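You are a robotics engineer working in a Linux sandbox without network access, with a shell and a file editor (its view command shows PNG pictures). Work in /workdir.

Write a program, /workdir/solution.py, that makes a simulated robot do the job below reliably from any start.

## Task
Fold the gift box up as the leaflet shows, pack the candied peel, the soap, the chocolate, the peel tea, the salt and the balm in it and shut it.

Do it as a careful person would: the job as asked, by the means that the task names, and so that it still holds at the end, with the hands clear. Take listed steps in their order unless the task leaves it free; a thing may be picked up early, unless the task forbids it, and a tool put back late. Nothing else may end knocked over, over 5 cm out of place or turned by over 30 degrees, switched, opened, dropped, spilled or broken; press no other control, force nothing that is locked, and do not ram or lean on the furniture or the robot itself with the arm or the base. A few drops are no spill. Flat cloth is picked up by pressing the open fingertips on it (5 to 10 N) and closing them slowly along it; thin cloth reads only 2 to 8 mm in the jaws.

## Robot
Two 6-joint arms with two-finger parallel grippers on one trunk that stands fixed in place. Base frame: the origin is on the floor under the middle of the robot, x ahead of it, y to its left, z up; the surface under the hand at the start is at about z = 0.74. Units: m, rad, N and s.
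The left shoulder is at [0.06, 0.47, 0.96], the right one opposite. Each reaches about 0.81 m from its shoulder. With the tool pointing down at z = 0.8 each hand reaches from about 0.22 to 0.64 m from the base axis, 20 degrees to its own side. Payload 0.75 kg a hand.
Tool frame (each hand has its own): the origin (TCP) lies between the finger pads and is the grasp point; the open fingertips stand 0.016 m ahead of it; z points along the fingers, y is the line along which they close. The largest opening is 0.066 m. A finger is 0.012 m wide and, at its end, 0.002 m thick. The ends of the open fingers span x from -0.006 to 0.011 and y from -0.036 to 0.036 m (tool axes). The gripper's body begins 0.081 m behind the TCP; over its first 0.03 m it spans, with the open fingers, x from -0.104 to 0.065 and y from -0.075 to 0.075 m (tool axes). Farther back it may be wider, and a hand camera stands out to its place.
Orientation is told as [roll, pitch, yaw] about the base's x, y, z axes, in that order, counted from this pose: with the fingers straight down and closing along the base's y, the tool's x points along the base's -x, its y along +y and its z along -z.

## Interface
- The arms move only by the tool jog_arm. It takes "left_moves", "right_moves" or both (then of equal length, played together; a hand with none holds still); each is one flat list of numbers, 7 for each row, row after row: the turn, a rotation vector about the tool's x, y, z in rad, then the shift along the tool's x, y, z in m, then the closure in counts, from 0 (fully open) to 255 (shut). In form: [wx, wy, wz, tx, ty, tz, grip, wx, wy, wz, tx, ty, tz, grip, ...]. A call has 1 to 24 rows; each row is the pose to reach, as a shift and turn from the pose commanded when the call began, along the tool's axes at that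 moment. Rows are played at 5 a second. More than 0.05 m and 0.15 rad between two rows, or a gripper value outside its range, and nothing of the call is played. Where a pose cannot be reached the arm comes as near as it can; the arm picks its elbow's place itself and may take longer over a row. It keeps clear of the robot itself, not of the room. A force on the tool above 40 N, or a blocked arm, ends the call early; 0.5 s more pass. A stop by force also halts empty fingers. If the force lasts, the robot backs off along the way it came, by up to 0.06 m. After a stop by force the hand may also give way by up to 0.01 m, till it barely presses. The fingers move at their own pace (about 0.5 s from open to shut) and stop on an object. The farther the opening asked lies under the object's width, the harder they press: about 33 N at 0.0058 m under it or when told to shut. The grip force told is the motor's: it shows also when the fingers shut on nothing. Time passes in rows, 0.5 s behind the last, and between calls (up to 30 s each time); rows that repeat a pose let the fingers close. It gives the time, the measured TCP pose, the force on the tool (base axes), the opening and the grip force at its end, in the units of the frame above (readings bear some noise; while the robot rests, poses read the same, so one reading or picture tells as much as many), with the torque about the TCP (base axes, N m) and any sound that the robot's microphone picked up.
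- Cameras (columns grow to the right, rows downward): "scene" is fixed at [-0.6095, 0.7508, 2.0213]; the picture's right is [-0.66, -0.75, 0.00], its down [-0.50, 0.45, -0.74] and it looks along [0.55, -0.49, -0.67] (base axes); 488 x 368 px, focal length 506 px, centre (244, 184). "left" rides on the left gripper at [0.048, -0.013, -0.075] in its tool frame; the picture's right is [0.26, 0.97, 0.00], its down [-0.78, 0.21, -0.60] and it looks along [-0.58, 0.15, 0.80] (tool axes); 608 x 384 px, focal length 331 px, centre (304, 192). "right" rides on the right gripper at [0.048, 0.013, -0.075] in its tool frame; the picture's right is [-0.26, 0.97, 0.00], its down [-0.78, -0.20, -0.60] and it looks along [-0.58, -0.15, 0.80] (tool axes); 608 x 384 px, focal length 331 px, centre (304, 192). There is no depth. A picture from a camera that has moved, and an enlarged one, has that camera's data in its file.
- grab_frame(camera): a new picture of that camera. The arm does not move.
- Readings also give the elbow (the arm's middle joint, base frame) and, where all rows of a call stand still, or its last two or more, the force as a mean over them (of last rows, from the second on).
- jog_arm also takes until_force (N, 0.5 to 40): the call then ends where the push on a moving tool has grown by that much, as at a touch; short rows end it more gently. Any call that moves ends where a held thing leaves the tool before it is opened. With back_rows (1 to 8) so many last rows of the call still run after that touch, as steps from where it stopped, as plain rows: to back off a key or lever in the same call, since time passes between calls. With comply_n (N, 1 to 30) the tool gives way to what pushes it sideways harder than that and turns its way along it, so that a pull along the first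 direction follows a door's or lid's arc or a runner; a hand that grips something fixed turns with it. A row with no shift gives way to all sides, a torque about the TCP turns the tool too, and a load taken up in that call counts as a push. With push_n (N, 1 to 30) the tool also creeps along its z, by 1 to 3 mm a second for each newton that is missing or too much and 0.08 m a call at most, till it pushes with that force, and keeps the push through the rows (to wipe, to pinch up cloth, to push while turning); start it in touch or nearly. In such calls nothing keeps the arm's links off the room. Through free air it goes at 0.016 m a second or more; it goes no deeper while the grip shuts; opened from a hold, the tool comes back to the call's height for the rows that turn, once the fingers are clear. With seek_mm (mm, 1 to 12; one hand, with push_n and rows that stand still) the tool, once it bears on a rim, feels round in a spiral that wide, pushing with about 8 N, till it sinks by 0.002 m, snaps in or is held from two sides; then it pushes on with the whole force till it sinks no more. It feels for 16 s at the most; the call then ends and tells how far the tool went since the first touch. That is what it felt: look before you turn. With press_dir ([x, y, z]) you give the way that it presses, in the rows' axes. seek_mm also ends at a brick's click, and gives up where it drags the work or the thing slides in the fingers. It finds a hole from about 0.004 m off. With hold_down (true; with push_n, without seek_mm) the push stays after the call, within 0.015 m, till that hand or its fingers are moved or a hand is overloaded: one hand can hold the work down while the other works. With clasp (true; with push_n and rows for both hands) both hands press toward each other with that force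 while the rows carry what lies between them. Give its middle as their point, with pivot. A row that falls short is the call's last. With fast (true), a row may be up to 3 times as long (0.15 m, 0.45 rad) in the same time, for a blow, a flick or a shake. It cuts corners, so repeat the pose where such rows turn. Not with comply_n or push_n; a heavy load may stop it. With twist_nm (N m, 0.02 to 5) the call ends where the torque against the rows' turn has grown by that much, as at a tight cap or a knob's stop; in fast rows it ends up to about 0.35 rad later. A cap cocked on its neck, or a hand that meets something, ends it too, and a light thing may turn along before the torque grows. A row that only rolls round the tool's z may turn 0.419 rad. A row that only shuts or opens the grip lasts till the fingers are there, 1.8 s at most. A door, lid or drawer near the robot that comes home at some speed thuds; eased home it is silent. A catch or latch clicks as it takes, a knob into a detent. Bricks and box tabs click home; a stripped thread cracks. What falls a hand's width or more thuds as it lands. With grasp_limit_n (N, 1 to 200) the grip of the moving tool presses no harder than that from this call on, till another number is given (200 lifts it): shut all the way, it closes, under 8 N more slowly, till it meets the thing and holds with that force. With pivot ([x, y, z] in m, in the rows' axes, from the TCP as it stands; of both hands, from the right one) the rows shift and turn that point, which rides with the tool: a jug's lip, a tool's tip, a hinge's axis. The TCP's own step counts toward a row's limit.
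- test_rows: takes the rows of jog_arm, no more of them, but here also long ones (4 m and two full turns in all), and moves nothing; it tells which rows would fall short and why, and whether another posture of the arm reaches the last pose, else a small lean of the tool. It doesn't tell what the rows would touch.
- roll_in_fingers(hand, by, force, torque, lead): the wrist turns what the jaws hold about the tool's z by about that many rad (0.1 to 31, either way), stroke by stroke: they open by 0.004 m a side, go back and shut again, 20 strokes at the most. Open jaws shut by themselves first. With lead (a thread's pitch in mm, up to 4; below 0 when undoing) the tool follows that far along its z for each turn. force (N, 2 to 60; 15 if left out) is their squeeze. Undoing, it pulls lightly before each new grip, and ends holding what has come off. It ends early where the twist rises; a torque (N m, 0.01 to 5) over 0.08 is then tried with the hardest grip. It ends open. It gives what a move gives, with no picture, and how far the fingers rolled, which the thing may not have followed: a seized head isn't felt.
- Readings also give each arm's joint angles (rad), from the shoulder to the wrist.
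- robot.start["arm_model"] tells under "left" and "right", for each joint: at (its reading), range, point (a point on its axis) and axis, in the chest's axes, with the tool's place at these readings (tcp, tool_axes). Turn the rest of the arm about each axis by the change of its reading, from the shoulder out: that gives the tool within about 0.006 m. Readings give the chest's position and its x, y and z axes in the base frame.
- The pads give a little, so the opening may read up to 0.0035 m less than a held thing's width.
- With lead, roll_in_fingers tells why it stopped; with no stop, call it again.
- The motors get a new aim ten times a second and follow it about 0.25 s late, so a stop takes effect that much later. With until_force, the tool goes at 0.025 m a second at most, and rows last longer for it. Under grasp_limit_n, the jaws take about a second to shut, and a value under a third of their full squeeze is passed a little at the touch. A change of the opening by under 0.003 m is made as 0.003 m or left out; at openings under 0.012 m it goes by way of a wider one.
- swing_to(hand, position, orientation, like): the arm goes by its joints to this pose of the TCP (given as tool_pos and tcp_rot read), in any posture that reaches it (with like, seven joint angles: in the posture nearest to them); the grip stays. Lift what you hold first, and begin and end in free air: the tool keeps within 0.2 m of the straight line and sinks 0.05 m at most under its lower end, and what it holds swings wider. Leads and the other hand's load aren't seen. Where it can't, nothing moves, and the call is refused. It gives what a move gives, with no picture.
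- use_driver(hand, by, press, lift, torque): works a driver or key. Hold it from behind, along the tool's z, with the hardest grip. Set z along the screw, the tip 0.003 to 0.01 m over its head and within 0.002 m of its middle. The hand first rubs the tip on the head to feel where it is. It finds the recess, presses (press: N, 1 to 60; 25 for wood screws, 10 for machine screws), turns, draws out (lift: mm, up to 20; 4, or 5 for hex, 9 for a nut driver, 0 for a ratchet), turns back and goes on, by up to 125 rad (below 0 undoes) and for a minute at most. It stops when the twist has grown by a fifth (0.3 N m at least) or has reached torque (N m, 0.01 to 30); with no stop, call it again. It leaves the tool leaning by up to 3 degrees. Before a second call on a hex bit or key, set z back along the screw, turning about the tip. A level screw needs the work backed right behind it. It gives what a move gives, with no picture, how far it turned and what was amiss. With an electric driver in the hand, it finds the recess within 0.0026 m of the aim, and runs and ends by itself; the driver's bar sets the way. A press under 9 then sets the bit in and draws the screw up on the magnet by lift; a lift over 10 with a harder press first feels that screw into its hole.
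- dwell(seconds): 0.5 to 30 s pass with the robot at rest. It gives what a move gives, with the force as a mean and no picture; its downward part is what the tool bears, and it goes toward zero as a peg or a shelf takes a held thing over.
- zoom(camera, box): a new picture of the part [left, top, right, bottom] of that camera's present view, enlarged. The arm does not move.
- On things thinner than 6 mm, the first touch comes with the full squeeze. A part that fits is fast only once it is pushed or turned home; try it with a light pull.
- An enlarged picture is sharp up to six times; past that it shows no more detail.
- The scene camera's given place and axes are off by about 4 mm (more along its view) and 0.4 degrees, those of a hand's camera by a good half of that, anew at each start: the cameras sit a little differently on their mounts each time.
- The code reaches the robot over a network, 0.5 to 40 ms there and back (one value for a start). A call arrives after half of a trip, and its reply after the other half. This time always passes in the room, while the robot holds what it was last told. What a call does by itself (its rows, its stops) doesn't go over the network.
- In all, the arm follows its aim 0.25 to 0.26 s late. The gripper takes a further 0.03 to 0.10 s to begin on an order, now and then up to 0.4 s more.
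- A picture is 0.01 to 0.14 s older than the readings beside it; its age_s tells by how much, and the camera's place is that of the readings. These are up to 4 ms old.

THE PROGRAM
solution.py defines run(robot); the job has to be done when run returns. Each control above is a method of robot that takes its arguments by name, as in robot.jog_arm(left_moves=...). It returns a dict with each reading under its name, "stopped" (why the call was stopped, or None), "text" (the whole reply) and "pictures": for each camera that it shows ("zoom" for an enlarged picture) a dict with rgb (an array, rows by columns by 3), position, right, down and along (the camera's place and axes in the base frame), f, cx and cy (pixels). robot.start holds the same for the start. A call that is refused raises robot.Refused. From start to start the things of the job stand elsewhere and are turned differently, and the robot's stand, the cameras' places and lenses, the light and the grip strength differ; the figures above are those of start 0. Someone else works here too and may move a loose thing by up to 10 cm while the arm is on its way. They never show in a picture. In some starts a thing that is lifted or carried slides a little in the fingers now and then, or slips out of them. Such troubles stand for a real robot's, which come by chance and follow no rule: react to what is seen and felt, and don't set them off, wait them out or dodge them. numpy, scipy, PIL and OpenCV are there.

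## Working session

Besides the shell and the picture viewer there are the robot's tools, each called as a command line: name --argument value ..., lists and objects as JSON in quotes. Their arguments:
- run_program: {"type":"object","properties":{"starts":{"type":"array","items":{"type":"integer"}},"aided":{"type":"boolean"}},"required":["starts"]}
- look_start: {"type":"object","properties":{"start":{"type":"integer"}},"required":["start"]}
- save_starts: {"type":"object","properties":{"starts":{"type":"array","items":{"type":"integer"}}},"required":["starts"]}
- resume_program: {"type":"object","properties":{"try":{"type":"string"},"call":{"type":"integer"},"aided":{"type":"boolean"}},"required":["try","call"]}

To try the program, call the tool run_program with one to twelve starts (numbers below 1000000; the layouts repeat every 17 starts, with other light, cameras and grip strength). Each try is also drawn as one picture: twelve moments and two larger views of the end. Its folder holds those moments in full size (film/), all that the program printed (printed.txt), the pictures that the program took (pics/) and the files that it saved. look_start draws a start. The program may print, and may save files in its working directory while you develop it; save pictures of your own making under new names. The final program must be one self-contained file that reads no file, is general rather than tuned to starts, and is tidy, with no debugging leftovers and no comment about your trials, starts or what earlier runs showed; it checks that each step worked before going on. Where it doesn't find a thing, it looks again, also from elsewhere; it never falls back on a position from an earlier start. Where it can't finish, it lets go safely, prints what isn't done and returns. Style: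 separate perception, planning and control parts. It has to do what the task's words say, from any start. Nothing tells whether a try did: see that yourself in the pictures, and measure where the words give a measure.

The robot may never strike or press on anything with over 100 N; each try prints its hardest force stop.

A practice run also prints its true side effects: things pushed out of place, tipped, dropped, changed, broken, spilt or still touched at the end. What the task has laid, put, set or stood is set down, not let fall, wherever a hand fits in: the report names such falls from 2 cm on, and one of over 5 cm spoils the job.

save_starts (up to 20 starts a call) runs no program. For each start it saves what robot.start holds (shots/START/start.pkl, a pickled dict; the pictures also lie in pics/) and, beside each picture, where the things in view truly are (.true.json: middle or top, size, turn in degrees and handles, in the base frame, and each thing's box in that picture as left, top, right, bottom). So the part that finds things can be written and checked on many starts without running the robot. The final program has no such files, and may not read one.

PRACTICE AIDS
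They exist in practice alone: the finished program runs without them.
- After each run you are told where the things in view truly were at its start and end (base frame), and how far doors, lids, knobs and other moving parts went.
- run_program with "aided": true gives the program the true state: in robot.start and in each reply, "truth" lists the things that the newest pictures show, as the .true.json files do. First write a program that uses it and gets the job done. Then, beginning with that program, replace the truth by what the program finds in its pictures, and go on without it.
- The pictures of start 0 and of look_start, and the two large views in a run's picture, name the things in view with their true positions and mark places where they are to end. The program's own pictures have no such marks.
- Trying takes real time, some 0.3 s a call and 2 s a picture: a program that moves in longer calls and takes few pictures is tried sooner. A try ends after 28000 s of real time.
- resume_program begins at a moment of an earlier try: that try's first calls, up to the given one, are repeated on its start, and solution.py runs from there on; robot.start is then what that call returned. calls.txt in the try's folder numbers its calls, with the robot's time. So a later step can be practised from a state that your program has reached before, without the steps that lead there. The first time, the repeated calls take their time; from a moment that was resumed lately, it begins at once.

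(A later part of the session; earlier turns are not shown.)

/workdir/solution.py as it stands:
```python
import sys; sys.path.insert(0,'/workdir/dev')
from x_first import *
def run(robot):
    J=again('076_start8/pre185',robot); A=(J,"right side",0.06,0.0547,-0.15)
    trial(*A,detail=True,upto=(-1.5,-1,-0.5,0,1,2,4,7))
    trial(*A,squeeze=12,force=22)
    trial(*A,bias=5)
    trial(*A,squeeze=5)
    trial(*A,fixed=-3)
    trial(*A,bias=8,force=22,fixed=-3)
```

```bash
cd /workdir && cat src/e_job.py
```

```text
# ======================================================================
# Planning: the job, step by step
# ======================================================================

EAR_PLACE = vec(0.368, 0.21, 0.0)
FRONT_PLACE = vec(0.355, 0.025, 0.0)
LID_PLACE = vec(0.415, 0.03, 0.0)
PACKING_PLACE = vec(0.36, -0.02, 0.0)
FRONT = ("front wall", "wall top", "inner wall")
TRAY = {"left side": 89, "right side": 89, "left front ear": 90, "right front ear": 90}
ROLL_COURSE = [(0, 55), (8, 80), (13, 105), (25, 120), (60, 120)]
RIDGE_Y, RIDGE_Z = -0.0765, 0.0595
FORMER_X = 0.06
BACKSTOP_Y = HALF_Y + CARD / 2 + 0.0015
SLOTS = {False: [(0.056, -0.024), (-0.056, -0.024), (0.0, 0.034)],
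         True: [(0.057, 0.032), (-0.057, 0.032), (0.0, -0.023)]}
SHELF_LOOKOUTS = [(0.38, -0.30), (0.52, -0.28), (0.45, -0.42), (0.60, -0.36), (0.30, -0.40), (0.55, -0.12)]
GRASP_HEIGHT, GRASP_FORCE = 0.007, 4


def in_radians(degrees):
    return {name: rad(angle) for name, angle in degrees.items()}


def past_leaflet(points):
    """How far the points reach into the room ahead that is left to the leaflet."""
    points = points[points[:, 1] < 0.23]
    return np.max(points[:, 0] - 0.595 - 0.3 * (points[:, 2] - TABLE), initial=-1.0)


class Job(Moves):
    """The leaflet's steps, each tried until it is seen to be done."""

    # ---- the sides and their ears ----

    def fold_sides(self):
        shift = vec(0.335, 0.13 - 0.09 * self.box.place[2], 0) - self.box.point(-HALF_X, 0.04)
        allowed = max(past_leaflet(self.box.corners()), 0)
        shift[0] -= max(past_leaflet(self.box.moved(shift).corners()) - allowed, 0)
        with self.attempt():
            self.slide(self.box.moved(shift).place)
        self.survey("left", 0, 0.04)
        self.fold_flat_panel("left side", 0.04, 0.0547, 75, 139)
        self.bring_to(FOLDING_PLACE)
        self.fold_flat_panel("right side", 0.06, 0.0547, 75, 139, sway=-0.15)

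    def square_side(self, name, end=146.5):
        """Presses a side down into the box, farther than a stroke takes it, so that it stays upright."""
        arm, crease = self.arms["left"], Crease(self.box, name, 0.03)

        def on_side(degrees):
            along = leaning(-crease.out, np.interp(degrees, (78, 135), (25, 5)))
            return hand_pose(crease.point(degrees, 0.045, CARD / 2 + 0.002), along, self.box.way(1, 0))

        start, force = shifted(on_side(78), 0.012 * crease.out), 10
        self.go_over("left", start, 0)
        self.move("left", [start])
        self.move("left", [on_side(a) for a in np.linspace(78, end, 8)], 0.04)
        for _ in range(12):
            self.move("left", [Step(push=-force * UP)] * 3)
            force = np.clip(force + 0.7 * (end - crease.angle_of(apply(arm.tool, TIP))), 0, 34)
            self.note(f"  side {crease.angle_of(apply(arm.tool, TIP)):.1f} next {force:.0f}")
        self.move("left", [Step(arm.tool, push=0)] + [on_side(a) for a in np.linspace(140, 80, 6)] + [start], 0.05)

    def square_sides(self):
        self.bring_to(EAR_PLACE)
        for name in ("left side", "right side"):
            ears = [ear for ear in NAMES if PANELS[ear][0] == name]
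            for _ in tries(3, f"the {name} would not stand upright"):
                with self.attempt():
                    self.hold_blank(0, -0.11)
                    self.square_side(name)
                    self.box = self.box.folded(in_radians({name: 87} | dict.fromkeys(ears, -12)))
                self.survey("left", 0, 0, [name, *ears])
                self.note(name)
                if self.box.fold(name) > 83:
                    break

    def hold_blank(self, x, y):
        """The right hand presses there on the part of the blank that still lies flat, unless it does so already."""
        right = self.arms["right"]
        if not right.push.any() or apart(right.tool[:3, 3], self.box.point(x, y)) > 0.04:
            self.park("left")
            self.press("right", x, y, 15, 38)

    def fold_ear(self, name, end=155):
        """Grips an ear, turns it well past square, holds it there and brings it back to where it rests."""
        wall, (x, y), _, _ = PANELS[name]
        across, along = np.sign(x), np.sign(y)

        def states(*degrees):
            return [self.box.folded({wall: rad(89.5), name: rad(a)}) for a in np.linspace(*degrees, 8)]

        there, back = states(max(self.box.fold(name), -22), end), states(end, rest_after(end) - 4)
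        grip = self.take("left", name, (across * 0.131, along * 0.119, 0), (-across, 0), there, 20)
        self.move("left", [grip.on(box) for box in there], 0.05)
        self.make_good("left", grip.on(there[-1]))
        self.body.wait(6.0)
        self.note("  turned")
        self.box = self.box.folded({name: back[-1].angles[name]})
        self.move("left", [grip.on(box) for box in back], 0.05)
        self.let_go("left")

    def fold_ears(self):
        for name, hold in (("left back ear", -0.06), ("right back ear", -0.06), ("right front ear", -0.06),
                           ("left front ear", 0.07)):
            for _ in tries(4, f"the {name} would not fold"):
                with self.attempt():
                    self.hold_blank(hold, -0.175)
                    self.fold_ear(name)
                self.survey("left", 0, 0, [name])
                self.note(name)
                if self.box.fold(name) > 83:
                    break
        self.park("right")

    # ---- the front wall ----

    def front(self, wall, top, inner):
        return self.box.folded(in_radians(dict(zip(FRONT, (wall, top, inner)))))

    def raise_front_wall(self):
        """Grips the inner wall and lifts the front wall by it, long enough for its crease to set."""
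        wall, inner = self.box.fold("front wall"), self.box.fold("inner wall")
        there = [self.front(a, 0, b) for a, b in np.linspace((wall, inner), (70, 46), 9)]
        back = [self.front(a, 0, b) for a, b in np.linspace((70, 46), (40, 54), 4)]
        grip = self.take("right", "inner wall", (-0.05, -0.185, 0), (0, 1), there, 20)
        self.move("right", [grip.on(box) for box in there], 0.05)
        self.make_good("right", grip.on(there[-1]))
        self.body.wait(6.0)
        self.note("  raised")
        self.move("right", [grip.on(box) for box in back], 0.05)
        self.box = back[-1]
        self.let_go("right")

    def under_front_wall(self, degrees, force=0, off=0.0):
        """The open right hand with its lower fingertip on the front wall, folded by that angle."""
        crease, inward = Crease(self.box, "front wall", FORMER_X), self.box.way(0, 1)
        tip = crease.point(degrees, 0.053, CARD / 2 + off)
        return Step(hand_pose(tip, leaning(inward, 52), inward, pad_end(-1, OPEN)), OPEN,
                    force * crease.way(degrees + 90))

    def former(self, top, inner):
        """One fingertip on the upright front wall and the other on the inner wall, with its creases so folded."""
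        box, inward = self.front(90, top, inner), self.box.way(0, 1)
        tip = Crease(box, "front wall", FORMER_X).point(90, 0.033)
        span = Crease(box, "inner wall", FORMER_X).point(inner, 0.026) - tip
        lean = np.clip(np.degrees(np.arctan2(span @ UP, span @ inward)), -3, 52)
        gap = min(np.linalg.norm(span), OPEN)
        return Step(hand_pose(tip, leaning(inward, lean), inward, pad_end(-1, gap)), gap,
                    5 * inward - 3 * np.sin(rad(top + inner)) * UP)

    def roll_front_wall(self):
        """One finger stands the front wall up against the ears; the other then draws the inner wall over and down."""
        right, wall = self.arms["right"], self.box.fold("front wall")
        under = self.under_front_wall(wall, off=0.006).tool
        start = shifted(under, -0.05 * under[:3, 2])
        self.body.limit_grip("right", 30)
        self.go_over("right", start, OPEN)
        self.move("right", [start])
        self.make_good("right", start, within=0.002)
        self.move("right", [under], 0.05)
        self.note("  ready")
        self.move("right", [self.under_front_wall(a, f) for a, f in np.linspace((wall, 1), (94, 6), 8)], 0.04)
        self.box = self.box.moved(self.box.way(0, self.box.local(apply(right.tool, pad_end(-1, right.width)))[1]
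                                               + HALF_Y + CARD / 2))
        self.note(f"  up {self.box.place * 1000}")
        self.move("right", [self.former(*ROLL_COURSE[0])], 0.03)
        for first, last in zip(ROLL_COURSE, ROLL_COURSE[1:]):
            self.move("right", [self.former(*state) for state in np.linspace(first, last, 8)], 0.04)
            self.note(f"  formed {np.round(last[:3])}")
        self.move("right", [Step(width=0)] * 8)
        self.body.wait(3.0)
        self.note("  squeezed")
        if not 0.005 < right.width < 0.024:
            raise Missed("the front wall is not between the fingers")
        self.move("right", [Step(right.tool, push=0)], 0.02)
        self.box = self.front(90, 35, 128).folded(in_radians(TRAY))

    def press_tabs_home(self):
        """The left fingers press on the wall's top, beside the right ones that hold it folded, till the tabs click."""
        self.survey("left", -0.03, 0.01, distance=0.3, slope=54)
        self.note("  seen")
        T = hand_pose(self.box.point(-0.078, RIDGE_Y, RIDGE_Z), leaning(self.box.way(0, -1), 30), self.box.way(1, 0))
        self.go_over("left", shifted(T, self.box.way(0, 0.06)), 0, 0.11)
        self.move("left", [shifted(T, 0.012 * UP)])
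        self.make_good("left", shifted(T, 0.012 * UP))
        self.move("left", [shifted(self.arms["left"].goal, -0.012 * UP)], 0.02)
        clicks = self.body.clicks
        self.move("left", [Step(push=-force * UP) for force in (5, 10, 15)], 0.02)
        for _ in range(4):
            for squeeze, force in ((30, 15), (14, 24), (8, 29), (5, 32)):
                self.body.limit_grip("right", squeeze)
                self.move("left", [Step(push=-force * UP)] * 10)
                self.note(f"  squeeze {squeeze} push {force}")
            if self.body.clicks > clicks:
                break
        self.body.wait(4.0)
        self.rise("left")
        self.park("left")
        self.let_go("right", 0.03)
        self.box = self.front(90, 79, 101) if self.body.clicks > clicks else self.front(52, 32, 72)

    def fold_front(self):
        self.fold_flat_panel("inner wall", 0.0, 0.0524, 52, 112, force=22)
        for _ in tries(4, "the front wall would not lock"):
            with self.attempt():
                if not self.arms["left"].push.any():
                    self.park("right")
                    self.slide(FRONT_PLACE)
                    self.survey("right", 0, -0.1, ["inner wall"] if self.box.fold("front wall") < 28 else ())
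                    self.note("front held")
                if self.box.fold("front wall") < 28:
                    self.raise_front_wall()
                else:
                    self.roll_front_wall()
                    self.press_tabs_home()
            self.survey("right", 0, -0.07, ["front wall", "inner wall"])
            self.note("front")
            if self.box.fold("front wall") > 84:
                break
        self.box = self.front(90, 79, 101).folded(in_radians(TRAY))
        self.firm = (*FRONT, *TRAY)
        self.park("right")

    # ---- the back wall and the lid ----

    def crease_lid(self):
        """Creases the lid's wings and its flap while the lid still lies on the table."""
        with self.attempt():
            self.slide(LID_PLACE)
        self.survey("left", 0, 0.15)
        self.fold_flat_panel("left lid wing", 0.016, 0.047, 76, 170, force=13)
        self.fold_flat_panel("right lid wing", 0.016, 0.047, 76, 170, sway=0.2)
        self.fold_flat_panel("lid flap", 0.0, 0.0462, 45, 95)

    def hold_by_ridge(self):
        """The right fingers press on the front wall's top, well out of the lid's way."""
        T = hand_pose(self.box.point(0, RIDGE_Y, RIDGE_Z), leaning(self.box.way(0, 1), 52), self.box.way(0, 1))
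        self.go_over("right", T, 0, 0.14)
        self.move("right", [shifted(T, 0.012 * UP)])
        self.make_good("right", shifted(T, 0.012 * UP))
        self.move("right", [shifted(self.arms["right"].goal, -0.012 * UP), Step(push=-6 * UP), Step(push=-12 * UP)], 0.03)

    def back(self, wall, lid, flap=None):
        return self.box.folded(in_radians({"back wall": wall, "lid": lid} | ({"lid flap": flap} if flap else {})))

    def from_behind(self, point, lean):
        """The left hand's pose with its shut fingertips at that point, pointing toward the box's front."""
        return hand_pose(point, leaning(self.box.way(0, -1), lean), self.box.way(0, 1, -1))

    def behind_lid(self, wall, lid, radius, lean=72):
        return self.from_behind(Crease(self.back(wall, lid), "lid").point(lid, radius, CARD / 2 + 0.002), lean)

    def lift_lid(self):
        """Lifts the lid by its flap, so that it stays far enough off the table for a finger to get under it."""
        there = [self.back(0.3 * a, 0.7 * a) for a in np.linspace(self.box.fold("back wall", "lid"), 46, 6)]
        back = [self.back(0.3 * a, 0.7 * a) for a in np.linspace(46, 18, 4)]
        grip = self.take("left", "lid flap", (0.0, 0.315, 0), (0, -1), there)
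        self.move("left", [grip.on(box) for box in there], 0.08)
        self.make_good("left", grip.on(there[-1]), within=0.003)
        self.body.wait(5.0)
        self.note("  lifted")
        self.move("left", [grip.on(box) for box in back], 0.08)
        self.box = back[-1]
        self.let_go("left")
        self.note("  let go")

    def push_back_wall_up(self):
        """The left fingers get under the lid, work down to its crease and push the back wall upright."""
        scoop = [self.from_behind(self.box.point(0, y, z), lean) for y, z, lean in
                 ((0.315, 0.012, 45), (0.272, 0.012, 45), (0.258, 0.06, 70), (0.215, 0.07, 75), (0.165, 0.06, 72))]
        self.go_over("left", scoop[0], 0, 0.14)
        self.move("left", scoop, 0.07)
        self.note("  under")
        for wall, lid in ((30, 36), (45, 33), (60, 32), (75, 30), (90, 28)):
            T = self.behind_lid(wall, lid, 0.048)
            self.move("left", [T], 0.05)
            self.make_good("left", T, within=0.003)
            self.note(f"  wall {wall} {lid}")
        self.body.wait(6.0)
        self.note("  held")
        self.move("left", [self.behind_lid(70, 22, 0.048), self.behind_lid(45, 12, 0.055)], 0.08)
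        self.box = self.back(48, 12)
        self.leave_lid()

    def leave_lid(self):
        """The left hand comes out from under the lid."""
        out = shifted(self.arms["left"].goal, self.box.way(0, 0.08))
        self.move("left", [out, shifted(out, self.box.way(0, 0.02, 0.08))])

    def raise_back_wall(self):
        self.bring_to(PACKING_PLACE, 0.008, 3)
        for _ in tries(3, "the back wall would not stand up"):
            with self.attempt():
                self.hold_by_ridge()
                self.lift_lid()
                self.push_back_wall_up()
            self.survey("right", 0, 0.03, ["back wall", "lid"], 0.33)
            self.note("back wall")
            if self.box.fold("back wall") > 30:
                return

    # ---- packing ----

    def look_into_box(self):
        """The gifts that lie in the box."""
        view = self.survey("right", 0, 0, distance=0.33)
        gifts = find_gifts(view, self.box.point(0, 0, CARD / 2), 0.11)
        return {name: gift for name, gift in gifts.items()
                if np.all(abs(self.box.local(gift.foot)[:2]) < (HALF_X - 0.015, HALF_Y - 0.015))}

    def look_for_gifts(self, names):
        """Looks over the table until those gifts have been seen, or all of it has."""
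        gifts = {}
        for x, y in SHELF_LOOKOUTS:
            view = self.view_of("right", vec(x, y, TABLE), 0.36)
            seen = find_gifts(view, vec(x, y, TABLE), 0.25)
            gifts |= {name: gift for name, gift in seen.items() if name in names}
            if len(gifts) == len(names):
                break
        return gifts

    def grasp_pose(self, foot, way, lean):
        """The right hand round a gift, leaning toward `way` and closing across it."""
        return hand_pose(foot + GRASP_HEIGHT * UP, leaning(way, lean), np.cross(UP, way))

    def can_grasp(self, foot, way, lean, others):
        """Whether the arm reaches that grasp, with the hand clear of the leaflet and the other gifts."""
        T = self.grasp_pose(foot, way, lean)
        tips = [apply(T, pad_end(side, OPEN + 0.008)) for side in (1, -1)]
        return (all(self.arms["right"].at_ease(shifted(T, height * UP)) for height in (0, 0.08))
                and past_leaflet(apply(T, np.vstack(hand_hulls(OPEN)))) < max(past_leaflet(foot[None]) + 0.03, 0)
                and all(other.gap_to(tip) > 0.008 for other in others for tip in tips))

    def plain_grasp(self, gift, others):
        """The way and lean of a grasp with which the gift can go into the box, if there is room for one."""
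        out = outward("right", gift.foot)
        ways = [turn(rad(a) * UP) @ out for a in range(-120, 121, 30)] if gift.round else [gift.along, -gift.along]
        grasps = [(way, lean) for lean in (12, 18) for way in sorted(ways, key=lambda way: -way @ out)]
        return next((grasp for grasp in grasps if self.can_grasp(gift.foot, *grasp, others)), None)

    def pick(self, gift, way, lean):
        """Checks from close above where the gift lies, grips it and tells the hand's pose against its foot."""
        arm = self.arms["right"]
        T = self.grasp_pose(gift.foot, way, lean)
        hover = shifted(T, -0.07 * T[:3, 2])
        self.go_over("right", hover, OPEN)
        self.move("right", [hover])
        seen = find_gifts(self.body.look("right"), gift.foot, 0.04).get(gift.name)
        self.note_gift(gift, seen)
        if not seen or apart(seen.foot, gift.foot) > 0.02:
            raise Missed(f"the {gift.name} is no longer where it was")
        if not gift.round:
            way = max((s * a for a in (seen.along, np.cross(UP, seen.along)) for s in (1, -1)), key=lambda a: a @ way)
        T = self.grasp_pose(seen.foot, way, lean)
        self.body.limit_grip("right", GRASP_FORCE)
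        self.move("right", [shifted(T, 0.022 * UP)], 0.1)
        self.make_good("right", shifted(T, 0.022 * UP))
        self.move("right", [shifted(arm.goal, -0.022 * UP)], 0.05)
        self.make_good("right", T)
        self.move("right", [Step(width=0)] * 9)
        self.note("  picked")
        if not gift.kind.width - 0.005 < arm.width < gift.kind.length + 0.003:
            raise Missed(f"the {gift.name} is not in the fingers")
        return apply(arm.tool, TIP)[2] - TABLE

    def set_down(self, foot, way, lean, height, over):
        """Carries the held gift at the height `over`, sets it down and lets it go."""
        arm, width = self.arms["right"], self.arms["right"].width
        T = shifted(self.grasp_pose(foot, way, lean), (height - GRASP_HEIGHT) * UP)
        self.go_over("right", T, None, over)
        if abs(arm.width - width) > 0.004:
            raise Missed("the gift slipped out of the fingers")
        self.move("right", [shifted(T, 0.022 * UP)], 0.08)
        self.make_good("right", shifted(T, 0.022 * UP))
        self.move("right", [shifted(arm.goal, -0.0225 * UP)], 0.04)
        self.make_good("right", shifted(T, -0.0005 * UP), ways=(0, 0, 1))
        self.note("  down")
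        self.move("right", [Step(width=min(width + 0.007, OPEN))] * 5)
        self.move("right", [shifted(arm.goal, 0.02 * UP)], 0.05)

    def fetch(self, gift, others):
        """Brings a gift that lies far out or hemmed in to a free spot near by, where a plain grasp takes it."""
        out = outward("right", gift.foot)
        ways = [turn(rad(a) * UP) @ gift.along for a in range(0, 360, 30 if gift.round else 90)]
        grasps = [(way, lean) for lean in (12, 18, 24, 28, 34, 40, 0) for way in sorted(ways, key=lambda way: -way @ out)]
        spots = [vec(x, y, TABLE) for x in np.arange(0.34, 0.53, 0.03) for y in np.arange(-0.42, -0.2, 0.03)]
        spots = [spot for spot in sorted(spots, key=lambda spot: apart(spot, gift.foot))
                 if apart(spot, gift.foot) > 0.05 and all(apart(spot, other.foot) > 0.08 for other in others)]
        for way, lean in (grasp for grasp in grasps if self.can_grasp(gift.foot, *grasp, others)):
            for spot, R in product(spots, [turn(rad(a) * UP) for a in (0, 40, -40, 80, -80)]):
                there = Gift(gift.name, spot, R @ gift.along)
                if self.can_grasp(spot, R @ way, lean, others) and self.plain_grasp(there, others):
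                    self.set_down(spot, R @ way, lean, self.pick(gift, way, lean), 0.06)
                    return there
        raise Failed(f"the {gift.name} is out of reach")

    def pack(self):
        self.park("left")
        loose = {}
        for _ in tries(24, "not all gifts could be packed"):
            packed = self.look_into_box()
            self.note(f"packed {[(n[:4], np.round(self.box.local(g.foot)[:2] * 1000).tolist()) for n, g in packed.items()]}")
            names = [name for name in GIFTS if name not in packed]
            if not names:
                return
            if names[0] not in loose:
                loose = self.look_for_gifts(names)
            if names[0] not in loose:
                continue
            others, loose = loose, {}
            gift = others.pop(names[0])
            with self.attempt():
                if not self.plain_grasp(gift, others.values()):
                    gift = self.fetch(gift, others.values())
                way, lean = self.plain_grasp(gift, others.values())
                slots = [self.box.point(x, y, CARD / 2) for x, y in SLOTS[gift.round]]
                slot = max(slots, key=lambda slot: min([0.04] + [apart(slot, g.foot) for g in packed.values()]))
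                self.set_down(slot, self.box.way(1, 0), lean, self.pick(gift, way, lean), 0.095)
                loose = others

    # ---- shutting ----

    def tilt_lid_over(self, end=62):
        """The left fingers stand the back wall up and push the lid over, till its flap hangs above the front wall."""
        wall, lid = self.box.fold("back wall"), self.box.fold("lid")
        near = shifted(self.behind_lid(wall, lid, 0.052), self.box.way(0, 0.01))
        far = shifted(near, self.box.way(0, 0.08))
        self.go_over("left", shifted(far, self.box.way(0, 0.02)), 0, 0.17)
        self.move("left", [far, near], 0.1)
        course = np.r_[np.linspace((wall, lid, 0.052), (89, max(lid, 28), 0.052), 5),
                       np.linspace((89, max(lid, 28), 0.052), (89, end, 0.08), 5)[1:]]
        self.move("left", [self.behind_lid(*state) for state in course], 0.05)
        self.note("  tilted")
        self.box = self.back(89, end)

    def leave_ridge(self):
        here = self.arms["right"].tool
        self.move("right", [Step(here, push=0)] + [shifted(here, self.box.way(0, y, z)) for y, z in
                                                   ((-0.004, 0.005), (-0.06, 0.01), (-0.07, 0.12))], 0.08)

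    def tucker(self, lid, flap, off=0.0, force=0):
        """The open right hand astride the flap's crease: one fingertip on the lid, the other on the flap."""
        box = self.back(90, lid, flap)
        upper = Crease(box, "lid").point(lid, 0.127)
        span = upper - Crease(box, "lid flap").point(flap, 0.03, CARD / 2 + off)
        gap = min(np.linalg.norm(span), OPEN)
        return Step(hand_pose(upper, np.cross(span, box.way(1, 0)), span, pad_end(1, gap)), gap, box.way(0, force))

    def on_lid(self, lid):
        """The open right hand with just one fingertip on the lid."""
        point, inward = Crease(self.back(90, lid), "lid").point(lid, 0.127), self.box.way(0, 1)
        return Step(hand_pose(point, leaning(inward, 20), inward, pad_end(1, 0.06)), 0.06, 0)

    def take_over_lid(self):
        """The right hand comes down astride the flap's crease and holds the lid in the left one's stead."""
        lid, flap = self.box.fold("back wall", "lid") - 90, self.box.fold("lid flap")
        steps = [self.tucker(a, flap, 0.006) for a in np.linspace(max(lid - 2, 54), max(lid + 2, 64), 4)]
        over = shifted(steps[0].tool, 0.015 * UP)
        self.go_over("right", over, steps[0].width, 0.17)
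        self.move("right", [over])
        self.make_good("right", over, within=0.002)
        self.move("right", steps, 0.05)
        self.note("  on lid")

    def feel_back_wall(self):
        """Learns from the left fingers, which lie against the back wall, how far the box has slid."""
        y = self.box.local(apply(self.arms["left"].tool, TIP))[1]
        self.box = self.box.moved(self.box.way(0, y - BACKSTOP_Y))

    def back_the_box(self):
        """The left fingers leave the lid and stand against the back wall, to take what the flap pushes back."""
        left, T = self.arms["left"], self.from_behind(self.box.point(0, BACKSTOP_Y, 0.047), 70)
        near = shifted(T, self.box.way(0, 0.03))
        self.move("left", [shifted(left.tool, self.box.way(0, 0.02, 0.01)),
                           shifted(near, self.box.way(0, 0.005, 0.04)), near], 0.08)
        self.make_good("left", near, within=0.002)
        self.note("  behind")
        self.move("left", [shifted(left.goal, self.box.way(0, -0.03))], 0.03)
        self.make_good("left", T, ways=(0, 1, 0), within=0.002)
        self.feel_back_wall()
        self.note("  backstop")

    def tuck_flap(self, peak=106):
        """Bends the flap under and lowers the lid till the flap's edge is behind the front wall."""
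        right = self.arms["right"]
        for lid, flap, force in ((65, 80, 1), (66, peak, 2)):
            self.move("right", [self.tucker(lid, flap, force=force)], 0.03)
            self.feel_back_wall()
            step = self.tucker(lid, flap)
            self.make_good("right", step.tool, pad_end(-1, step.width), (0, 1, 1), 0.0015)
            self.note(f"  tuck {lid} {flap}")
        lead = right.goal[:3, 3] - step.tool[:3, 3]
        steps = self.tucker(71, peak), self.tucker(76, peak - 4)
        self.move("right", [Step(shifted(step.tool, lead), step.width) for step in steps], 0.03)
        self.note("  in")
        self.move("right", [self.on_lid(76)], 0.03)

    def press_lid_home(self):
        left, right, shut = self.arms["left"], self.arms["right"], self.on_lid(91)
        self.move("right", [self.on_lid(84), shut], 0.03)
        self.make_good("right", shut.tool, pad_end(1, shut.width), (0, 0, 1))
        self.body.wait(8.0)
        self.note("  down")
        self.move("left", [shifted(left.tool, self.box.way(0, 0.03, 0.03))], 0.05)
        self.note("  left off")
        self.move("right", [shifted(right.goal, 0.005 * UP), shifted(right.goal, 0.04 * UP)], 0.02)
        self.note("  right off")
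        self.box = self.back(88, 93, 87)

    def shut(self):
        for _ in tries(3, "the lid would not stay shut"):
            with self.attempt():
                self.hold_by_ridge()
                self.tilt_lid_over()
                self.leave_ridge()
                self.survey("right", 0, -0.02, ["lid"], 0.36, slope=50)
                self.note("half shut")
                self.take_over_lid()
                self.back_the_box()
                self.tuck_flap()
                self.press_lid_home()
            self.park("left")
            self.body.wait(5.0)
            self.survey("right", 0, 0, ["lid"], 0.36, slope=50)
            self.note("shut")
            if self.box.fold("back wall", "lid") > 175:
                break
        self.park("right")


STEPS = {"finding the flat box": Job.get_bearings, "folding the sides up": Job.fold_sides,
         "squaring the sides": Job.square_sides, "folding the ears in": Job.fold_ears,
         "folding and locking the front wall": Job.fold_front, "creasing the lid's wings and flap": Job.crease_lid,
         "raising the back wall": Job.raise_back_wall, "packing the gifts": Job.pack, "shutting the lid": Job.shut}


def run(robot):
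    job, left = Job(Body(robot)), list(STEPS)
    try:
        while left:
            STEPS[left[0]](job)
            del left[0]
        print("The box is folded, packed and shut.")
    except (Failed, robot.Refused) as why:
        print(f"Stopped because {why}. Not done: {', '.join(left)}.")
        with suppress(Failed, robot.Refused):
            job.stand_off()
```

```bash
cd /workdir && cat dev/x_first.py && cat dev/use.sh && ls dev && cat dev/build.py && cat dev/lg.sh && ls runs | tail -20
```

```text
from dv import *
def ang(J,name):
    r=J.body.robot; r.grab_frame(camera='left'); d={t['name']:t for t in r.truth}; t=d.get('gift box '+name); b=d.get('gift box')
    return t['now'] if t else np.nan
def trial(J,name,at,depth,sway,force=16,squeeze=8,bias=0,fine=0.35,thr=0.0003,backoff=0,detail=False,upto=(2,4,7),lead=0.010,fixed=None):
    s=J; hand,arm,crease='left',J.arms['left'],Crease(J.box,name,at); sway=J.box.way(0,sway)
    side = 1 if np.cross(crease.up, crease.out) @ outward(hand, crease.hinge) < 0 else -1
    def rolled(point, finger, degrees, gap): return finger_pose(point, unit(sway - crease.way(degrees + 90)), side * crease.way(degrees), finger, gap)
    def st(): return f"o={(arm.lowest(side)-TABLE)*1000:.2f} i={(arm.lowest(-side)-TABLE)*1000:.2f} xo={(apply(arm.tool,pad_end(side,arm.width))-crease.hinge)@crease.out*1000:.1f} xi={(apply(arm.tool,pad_end(-side,arm.width))-crease.hinge)@crease.out*1000:.1f} F={arm.force@crease.out:.0f},{arm.force[2]:.0f}"
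    s.body.limit_grip(hand, squeeze)
    width = min(depth + 0.014, OPEN); foot = crease.hinge + (depth + 0.006) * crease.out - CARD / 2 * UP
    s.land(hand, rolled(foot, side, -6, width), width, 3)
    if detail: log('  land',st(),show=True)
    foot = foot - 0.007 * crease.out
    s.move(hand, [shifted(arm.goal, -0.007 * crease.out)], 0.02)
    s.make_good(hand, rolled(foot, side, -6, width), pad_end(side, width), (1, 1, 0), 0.0015)
    if detail: log('  drag',st(),show=True)
    foot = apply(arm.tool, pad_end(side, width)) * [1, 1, 0] + TABLE * UP
    s.move(hand, [Step(rolled(foot, side, -5, width), push=-force * UP)], 0.02)
    level = arm.lowest(side)
    for degrees in np.arange(-3.6, 1.5, fine):
        s.move(hand, [rolled(foot, side, degrees, width)], 0.02)
        if detail: log(f'  lev {degrees:.1f}',st(),show=True)
        if (degrees>=fixed) if fixed else arm.lowest(side) > max(level + thr, arm.lowest(-side) - 0.0033): break
    start, back = degrees-backoff, arm.width - depth
    pin = apply(arm.tool, pad_end(-side, arm.width)) * [1, 1, 0] + (TABLE + CARD) * UP
    def carried(a):
        gap=depth*np.cos(np.arcsin(back*np.sin(rad(a))/depth))+back*np.cos(rad(a)); return Step(rolled(pin,-side,a,gap),gap-lead,-force*UP-bias*crease.out)
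    s.move(hand,[carried(start)]*5,0.02)
    out=f'F{force} sq{squeeze} bias{bias} fixed{fixed} back{backoff}: lev {degrees:.1f} '+st(); a0=start
    for a in upto:
        s.move(hand,[carried(x) for x in np.linspace(a0,a,int((a-a0)/0.5)+2)[1:]],0.035); a0=a
        out+=f'\n     {a}: ang={ang(J,name)} '+st()
    log(out,show=True)
    s.move(hand,[Step(rolled(pin,-side,a0,OPEN),OPEN,-6*UP)]*2); s.move(hand,[Step(arm.tool,push=0),shifted(arm.tool,0.004*UP+0.003*crease.out)]); s.rise(hand)
    x,y,_=s.box.local(crease.hinge); s.survey('left',0.5*x,y-0.03); s.box=s.box.folded({name:0.0})
#!/bin/bash
# use.sh "<args of stages after robot>"
cat > /workdir/solution.py <<F
import sys; sys.path.insert(0,'/workdir/dev')
from dv import *
def run(robot):
    stages(robot,$1)
F
__pycache__
an3.py
an_cal.py
an_cal2.py
an_det.py
an_items.py
an_k.py
an_leaf.py
an_sag.py
an_tip.py
an_top.py
an_views.py
box.py
build.py
cal_D.pkl
dv.py
fake.py
fit.py
items.py
kin.py
lg.sh
load.py
mont.py
ortho.py
scene_cam.pkl
t1.py
t2.py
t3.py
t4.py
t5.py
t_cal.py
use.sh
x_first.py
x_lid.py
x_lid_062.py
x_lift.py
x_stroke.py
import glob,re,ast,subprocess
s='\n'.join(open(f).read() for f in sorted(glob.glob('/workdir/src/*.py')))
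s=s.replace('    def note(self, text):\n        pass\n\n','')
s=re.sub(r'^ *self\.note(_fit|_gift)?\(.*\n','',s,flags=re.M)
s=s.replace('except Missed as why:','except Missed:')
ast.parse(s); assert 'note' not in s
open('/workdir/solution.py','w').write(s)
print(len(s.splitlines()),'lines; long:',[i+1 for i,l in enumerate(s.splitlines()) if len(l)>120])
#!/bin/bash
# lg.sh [run dir pattern] : compact log
d=$(ls -d /workdir/runs/${1:-*} | tail -1); sed -E 's/ +/ /g; s/\[ /[/g; s/ \]/]/g; s/box \[([0-9.]+), ([-0-9.]+), [0-9.]+\]/@\1,\2/' $d/log.txt | { if [ -n "$2" ]; then sed -E "s/ ($2)=[-0-9.]+//g"; else cat; fi; } | cut -c1-230
063_start11
063_start12
064_start11
065_start11
066_start11
067_start11
068_start11
069_start11
070_start11
071_start11
072_start11
073_start11
074_start11
075_start0
075_start15
075_start3
075_start8
076_start8
077_start8
078_start8
```

```bash
cd /workdir && cat src/a_geometry.py
```

```text
"""Folds the gift box, packs the six gifts in it and shuts it."""

import re
from collections import namedtuple
from contextlib import contextmanager, suppress
from itertools import product

import cv2
import numpy as np
from scipy.optimize import least_squares
from scipy.spatial.transform import Rotation

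# ======================================================================
# Geometry
# ======================================================================

UP = np.array([0.0, 0.0, 1.0])
DOWN_POSE = np.diag([-1.0, 1.0, -1.0])
HANDS = ("left", "right")
OTHER = {"left": "right", "right": "left"}
TABLE = 0.74
rad = np.radians


class Failed(Exception):
    """A step that could not be done."""


class Missed(Failed):
    """An attempt that went wrong and may be made again."""


def vec(*values):
    return np.array(values, float)


def unit(v):
    v = np.asarray(v, float)
    return v / np.linalg.norm(v)


def apart(a, b):
    """The level distance between two points."""
    return np.hypot(a[0] - b[0], a[1] - b[1])


def wrap(angle):
    return (angle + np.pi) % (2 * np.pi) - np.pi


def turn(rotvec):
    return cv2.Rodrigues(np.asarray(rotvec, float))[0]


def turn_of(R):
    return Rotation.from_matrix(R).as_rotvec()


def pose(R=np.eye(3), p=(0, 0, 0)):
    T = np.eye(4)
    T[:3, :3] = R
    T[:3, 3] = p
    return T


def inverse(T):
    return pose(T[:3, :3].T, -T[:3, :3].T @ T[:3, 3])


def apply(T, points):
    return np.asarray(points, float) @ T[:3, :3].T + T[:3, 3]


def twist(x):
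    """Pose from a rotation vector and a shift."""
    return pose(turn(x[:3]), x[3:6])


def twist_of(T):
    return np.r_[turn_of(T[:3, :3]), T[:3, 3]]


def blend(A, B, t):
    R = A[:3, :3] @ turn(t * turn_of(A[:3, :3].T @ B[:3, :3]))
    return pose(R, (1 - t) * A[:3, 3] + t * B[:3, 3])


def on_table(x, y, yaw, height=0.0):
    return pose(turn([0, 0, yaw]), [x, y, TABLE + height])


# ======================================================================
# The robot's shape
# ======================================================================

SHOULDER = {"left": vec(0.06, 0.47, 0.96), "right": vec(0.06, -0.47, 0.96)}
MIRROR = {"left": -1.0, "right": 1.0}
UPPER_ARM, FOREARM, WRIST, CRANK = 0.3059, 0.2999, 0.1997, 0.196
Q_LOW = vec(-3.05, -1.81, 0.04, -3.05, -1.83, -3.05)
Q_HIGH = vec(3.05, 1.22, 3.10, 3.05, 2.19, 3.05)
OPEN = 0.066
TIP = vec(0.004, 0.0, 0.016)
FLARE = 0.096
FINGER = np.array([
    (0.0089, 0.0, 0.016), (-0.0007, 0.0, 0.016), (0.0089, 0.002, 0.016), (-0.0007, 0.002, 0.016),
    (0.0195, 0.005, -0.035), (0.0195, 0.023, -0.035), (0.031, 0.006, -0.050), (0.031, 0.029, -0.050),
    (-0.027, 0.007, -0.058), (-0.027, 0.030, -0.058), (0.033, 0.007, -0.060), (0.033, 0.030, -0.060),
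    (0.022, 0.009, -0.081), (0.022, 0.028, -0.081), (-0.022, 0.009, -0.081), (-0.022, 0.028, -0.081)])


def finger_hulls(width):
    """Corner points of the two fingers in the tool frame."""
    return [(FINGER + [0, width / 2, 0]) * [1, side, 1] for side in (1, -1)]


def finger_points(T, width, side=0):
    """Corner points of one finger (side +1 or -1) or of both, with the tool at T."""
    return apply(T, np.vstack([hull for s, hull in zip((1, -1), finger_hulls(width)) if s != -side]))


def pad_end(side, width):
    """The middle of a pad's end in the tool frame; side 0 for the middle between both."""
    return TIP + [0, side * width / 2, 0]


def block(low, high):
    return np.array([[x, y, z] for x in (low[0], high[0]) for y in (low[1], high[1]) for z in (low[2], high[2])])


def hand_hulls(width):
    """Convex parts that cover a hand, in the tool frame."""
    return finger_hulls(width) + [block((-0.035, -0.075, -0.13), (0.035, 0.075, -0.081)),
                                  block((-0.104, -0.025, -0.14), (-0.03, 0.025, -0.081)),
                                  block((0.03, -0.035, -0.11), (0.068, 0.035, -0.065)),
                                  block((-0.04, -0.045, -0.23), (0.04, 0.045, -0.11))]


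def hand_pose(point, along, closing, local=TIP):
    """The tool pose that points `along`, closes as nearly as can be along `closing`, and has `local` at `point`."""
    z = unit(along)
    y = unit(closing - np.dot(closing, z) * z)
    R = np.column_stack([np.cross(y, z), y, z])
    return pose(R, point - R @ local)


def leaning(way, degrees):
    """The direction that leans from straight down toward `way`."""
    return unit(way) * np.sin(rad(degrees)) - UP * np.cos(rad(degrees))


def shifted(T, shift):
    return pose(T[:3, :3], T[:3, 3] + shift)


def finger_pose(point, along, closing, side=0, width=0.0):
    """The pose with the end of one pad (side +1 or -1; 0 for both) over a point and down at its height."""
    T = hand_pose(point, along, closing, pad_end(side, width))
    return shifted(T, UP * (point[2] - finger_points(T, width, side)[:, 2].min()))


def chain(hand, q):
    """Elbow, wrist and tool pose at the joint angles q."""
    s = MIRROR[hand]
    waist = turn([0, 0, s * q[0]])
    elbow = SHOULDER[hand] + waist @ vec(np.sin(q[1] + CRANK), 0, np.cos(q[1] + CRANK)) * UPPER_ARM
    forearm = waist @ turn([0, q[1] + q[2], 0])
    wrist = elbow + forearm[:, 2] * FOREARM
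    R = forearm @ turn([0, 0, s * q[3]]) @ turn([0, q[4], 0]) @ turn([0, 0, s * q[5]])
    return elbow, wrist, pose(R, wrist + WRIST * R[:, 2])


def forward(hand, q):
    return chain(hand, q)[2]


def joint_loads(hand, q, point, force):
    """The torques with which the joints exert that force at that point."""
    s = MIRROR[hand]
    elbow, wrist, tool = chain(hand, q)
    across = turn([0, 0, s * q[0]])[:, 1]
    forearm = unit(wrist - elbow)
    axes = [s * UP, across, across, s * forearm, turn(s * q[3] * forearm) @ across, s * tool[:3, 2]]
    hubs = [SHOULDER[hand], SHOULDER[hand], elbow, wrist, wrist, wrist]
    return np.array([axis @ np.cross(point - hub, force) for axis, hub in zip(axes, hubs)])


def joints_for(hand, T):
    """Joint angles that give the tool pose T, or None where the arm is too short."""
    w = T[:3, 3] - WRIST * T[:3, 2] - SHOULDER[hand]
    azimuth, out = np.arctan2(w[1], w[0]), np.hypot(w[0], w[1])
    cos_bend = (w @ w - UPPER_ARM ** 2 - FOREARM ** 2) / (2 * UPPER_ARM * FOREARM)
    if abs(cos_bend) >= 1:
        return None
    bend = np.arccos(cos_bend)
    upper = np.arctan2(out, w[2]) - np.arctan2(FOREARM * np.sin(bend), UPPER_ARM + FOREARM * cos_bend)
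    M = (turn([0, 0, azimuth]) @ turn([0, upper + bend, 0])).T @ T[:3, :3]
    s = MIRROR[hand]
    return vec(s * azimuth, upper - CRANK, bend + CRANK, s * np.arctan2(M[1, 2], M[0, 2]),
               np.arccos(np.clip(M[2, 2], -1, 1)), s * np.arctan2(M[2, 1], -M[2, 0]))


class ArmErrors:
    """How an arm truly stands, against its readings: joint zeros, foot and camera mount."""

    SPREAD = np.r_[0.03, 0.012, 0.012, 0.06, 0.035, 0.06, [0.006] * 2, [0.005] * 3, [0.004] * 3, [0.003] * 3]

    def __init__(self, hand, values=None):
        self.hand = hand
        self.values = np.zeros(len(self.SPREAD)) if values is None else values
        v = self.values
        self.zeros = v[:6]
        tilt = turn([v[6], v[7], 0])
        self.foot = pose(tilt, SHOULDER[hand] - tilt @ SHOULDER[hand] + v[8:11])
        self.mount_turn = turn(v[11:14])
        self.mount_shift = v[14:17]

    def tool(self, q, read):
        return self.foot @ forward(self.hand, q + self.zeros) @ inverse(forward(self.hand, q)) @ read

    def mount(self, told):
        return pose(self.mount_turn @ told[:3, :3], told[:3, 3] + self.mount_shift)

    def joints(self, T):
        q = joints_for(self.hand, inverse(self.foot) @ T)
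        return None if q is None else q - self.zeros


# ======================================================================
# The box's shape: X across, Y from the front wall to the lid, origin in the floor's middle
# ======================================================================

CARD = 0.0028
HALF_X, HALF_Y, WALL = 0.0965, 0.0815, 0.055
FOLDING_PLACE = vec(0.388, 0.205, 0.0)


def _mirrored(outline):
    return [(-x, y) for x, y in outline[::-1]]


def _flipped(outline):
    return [(x, -y) for x, y in outline[::-1]]


def _both(half):
    return half + _mirrored(half)


_SIDE = [(0.0965, -0.0786), (0.1512, -0.0786), (0.1512, 0.0786), (0.0965, 0.0786)]
_EAR = [(0.0994, 0.0786), (0.1494, 0.0786), (0.1494, 0.118), (0.1394, 0.1378), (0.0994, 0.1378)]
_WING = [(0.0918, 0.1428), (0.101, 0.1444), (0.1102, 0.1504), (0.1206, 0.1612), (0.1302, 0.1756),
         (0.1388, 0.1944), (0.1388, 0.264), (0.0918, 0.2822)]
_INNER = [(0.0358, -0.1956), (0.0375, -0.1988), (0.068, -0.1988), (0.0698, -0.1956), (0.0907, -0.1956),
          (0.0936, -0.1432)]

# name: (parent, a point of the crease, its axis, outline)
PANELS = {
    "floor": (None, (0, 0), (1, 0), _both([(0.0965, -0.0815), (0.0965, 0.0815)])),
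    "right side": ("floor", (0.0965, 0), (0, -1), _SIDE),
    "left side": ("floor", (-0.0965, 0), (0, 1), _mirrored(_SIDE)),
    "right back ear": ("right side", (0.1244, 0.0786), (1, 0), _EAR),
    "left back ear": ("left side", (-0.1244, 0.0786), (1, 0), _mirrored(_EAR)),
    "right front ear": ("right side", (0.1244, -0.0786), (-1, 0), _flipped(_EAR)),
    "left front ear": ("left side", (-0.1244, -0.0786), (-1, 0), _flipped(_mirrored(_EAR))),
    "front wall": ("floor", (0, -0.0815), (-1, 0), _both([(0.0978, -0.1376), (0.0978, -0.0815)])),
    "wall top": ("front wall", (0, -0.1368), (-1, 0), _both([(0.094, -0.1432), (0.094, -0.1376)])),
    "inner wall": ("wall top", (0, -0.1432), (-1, 0), _both(_INNER)),
    "back wall": ("floor", (0, 0.0815), (1, 0), _both([(0.0963, 0.0815), (0.0963, 0.1368)])),
    "lid": ("back wall", (0, 0.1368), (1, 0), _both([(0.0922, 0.1368), (0.0922, 0.289)])),
    "right lid wing": ("lid", (0.0918, 0.2128), (0, -1), _WING),
    "left lid wing": ("lid", (-0.0918, 0.2128), (0, 1), _mirrored(_WING)),
    "lid flap": ("lid", (0, 0.289), (1, 0), _both([(0.087, 0.289), (0.0752, 0.3352)])),
}
NAMES = list(PANELS)
OUTLINES = {name: np.array([(x, y, 0.0) for x, y in PANELS[name][3]]) for name in NAMES}


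class Box:
    """Where the box lies and how far each crease is folded."""

    def __init__(self, place, angles=None):
        self.place = np.array(place, float)
        self.angles = dict.fromkeys(NAMES[1:], 0.0)
        self.angles.update(angles or {})

    @property
    def frame(self):
        return on_table(*self.place, CARD / 2)

    def fold(self, *names):
        """The sum of those creases' folds, in degrees."""
        return np.degrees(sum(self.angles[name] for name in names))

    def folded(self, angles):
        return Box(self.place, {**self.angles, **angles})

    def moved(self, shift):
        return Box(self.place + [*shift[:2], 0], self.angles)

    def local(self, point):
        return apply(inverse(self.frame), point)

    def corners(self):
        return np.vstack([apply(frame, OUTLINES[name]) for name, frame in self.frames().items()])

    def frames(self):
        """For each panel, the pose that takes its points on the flat blank to the room."""
        frames = {"floor": self.frame}
        for name in NAMES[1:]:
            parent, point, axis, _ = PANELS[name]
            R, h = turn(vec(*axis, 0) * self.angles[name]), vec(*point, 0)
            frames[name] = frames[parent] @ pose(R, h - R @ h)
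        return frames

    def point(self, x, y, z=0.0):
        return apply(self.frame, [x, y, z])

    def way(self, x, y, z=0.0):
        return self.frame[:3, :3] @ vec(x, y, z)


class Crease:
    """A crease of the box in the room: `out` runs over its unfolded panel, which folds toward `up`."""

    def __init__(self, box, name, at=0.0):
        parent, point, axis, _ = PANELS[name]
        frame = box.frames()[parent]
        self.hinge = apply(frame, vec(*point, 0) + at * abs(vec(*axis, 0)))
        self.axis, self.up = frame[:3, :3] @ vec(*axis, 0), frame[:3, 2]
        self.out = np.cross(self.up, self.axis)
        self.fold = np.degrees(box.angles[name])

    def way(self, degrees):
        return self.out * np.cos(rad(degrees)) + self.up * np.sin(rad(degrees))

    def point(self, degrees, radius, outside=CARD / 2):
        """A point on the outer face of the panel, folded by that angle."""
        return self.hinge + radius * self.way(degrees) + outside * self.way(degrees - 90)

    def angle_of(self, point):
        """The fold at which the panel's outer face touches that point."""
        x, y = (point - self.hinge) @ self.out, (point - self.hinge) @ self.up
        return np.degrees(np.arctan2(y, x) + CARD / 2 / np.hypot(x, y)) % 360


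def rest_after(degrees):
    """The fold that a crease keeps once it was held at that angle."""
    return 0.62 * (degrees - 8.5)


class Grip:
    """A hold on a panel by its faces: at a point of the flat blank, with the fingers pointing `along` it."""

    def __init__(self, name, point, along, side):
        self.name, self.local = name, hand_pose(vec(*point), vec(*along, 0), side * UP)

    def on(self, box):
        return box.frames()[self.name] @ self.local


# ======================================================================
# The gifts: each has a white label band across its coloured top
# ======================================================================

Kind = namedtuple("Kind", "hue shade length width")
GIFTS = {"candied peel": Kind(28, 0.95, 0.052, 0.042), "soap": Kind(54, 0.95, 0.052, 0.040),
         "chocolate": Kind(12, 0.45, 0.052, 0.042), "peel tea": Kind(145, 0.65, 0.046, 0.046),
         "salt": Kind(215, 0.8, 0.046, 0.046), "balm": Kind(0, 0.9, 0.044, 0.044)}
GIFT_HEIGHT = 0.0177


class Gift(namedtuple("Gift", "name foot along")):
    """A gift with the middle of its underside and the level direction of its label."""

    @property
    def kind(self):
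        return GIFTS[self.name]

    @property
    def round(self):
        return self.kind.length == self.kind.width

    def gap_to(self, point):
        """The level distance from the gift's rim to a point."""
        if self.round:
            return apart(point, self.foot) - self.kind.width / 2
        offset = [(point - self.foot) @ way for way in (self.along, np.cross(UP, self.along))]
        return np.max(np.abs(offset) - vec(self.kind.length, self.kind.width) / 2)
```

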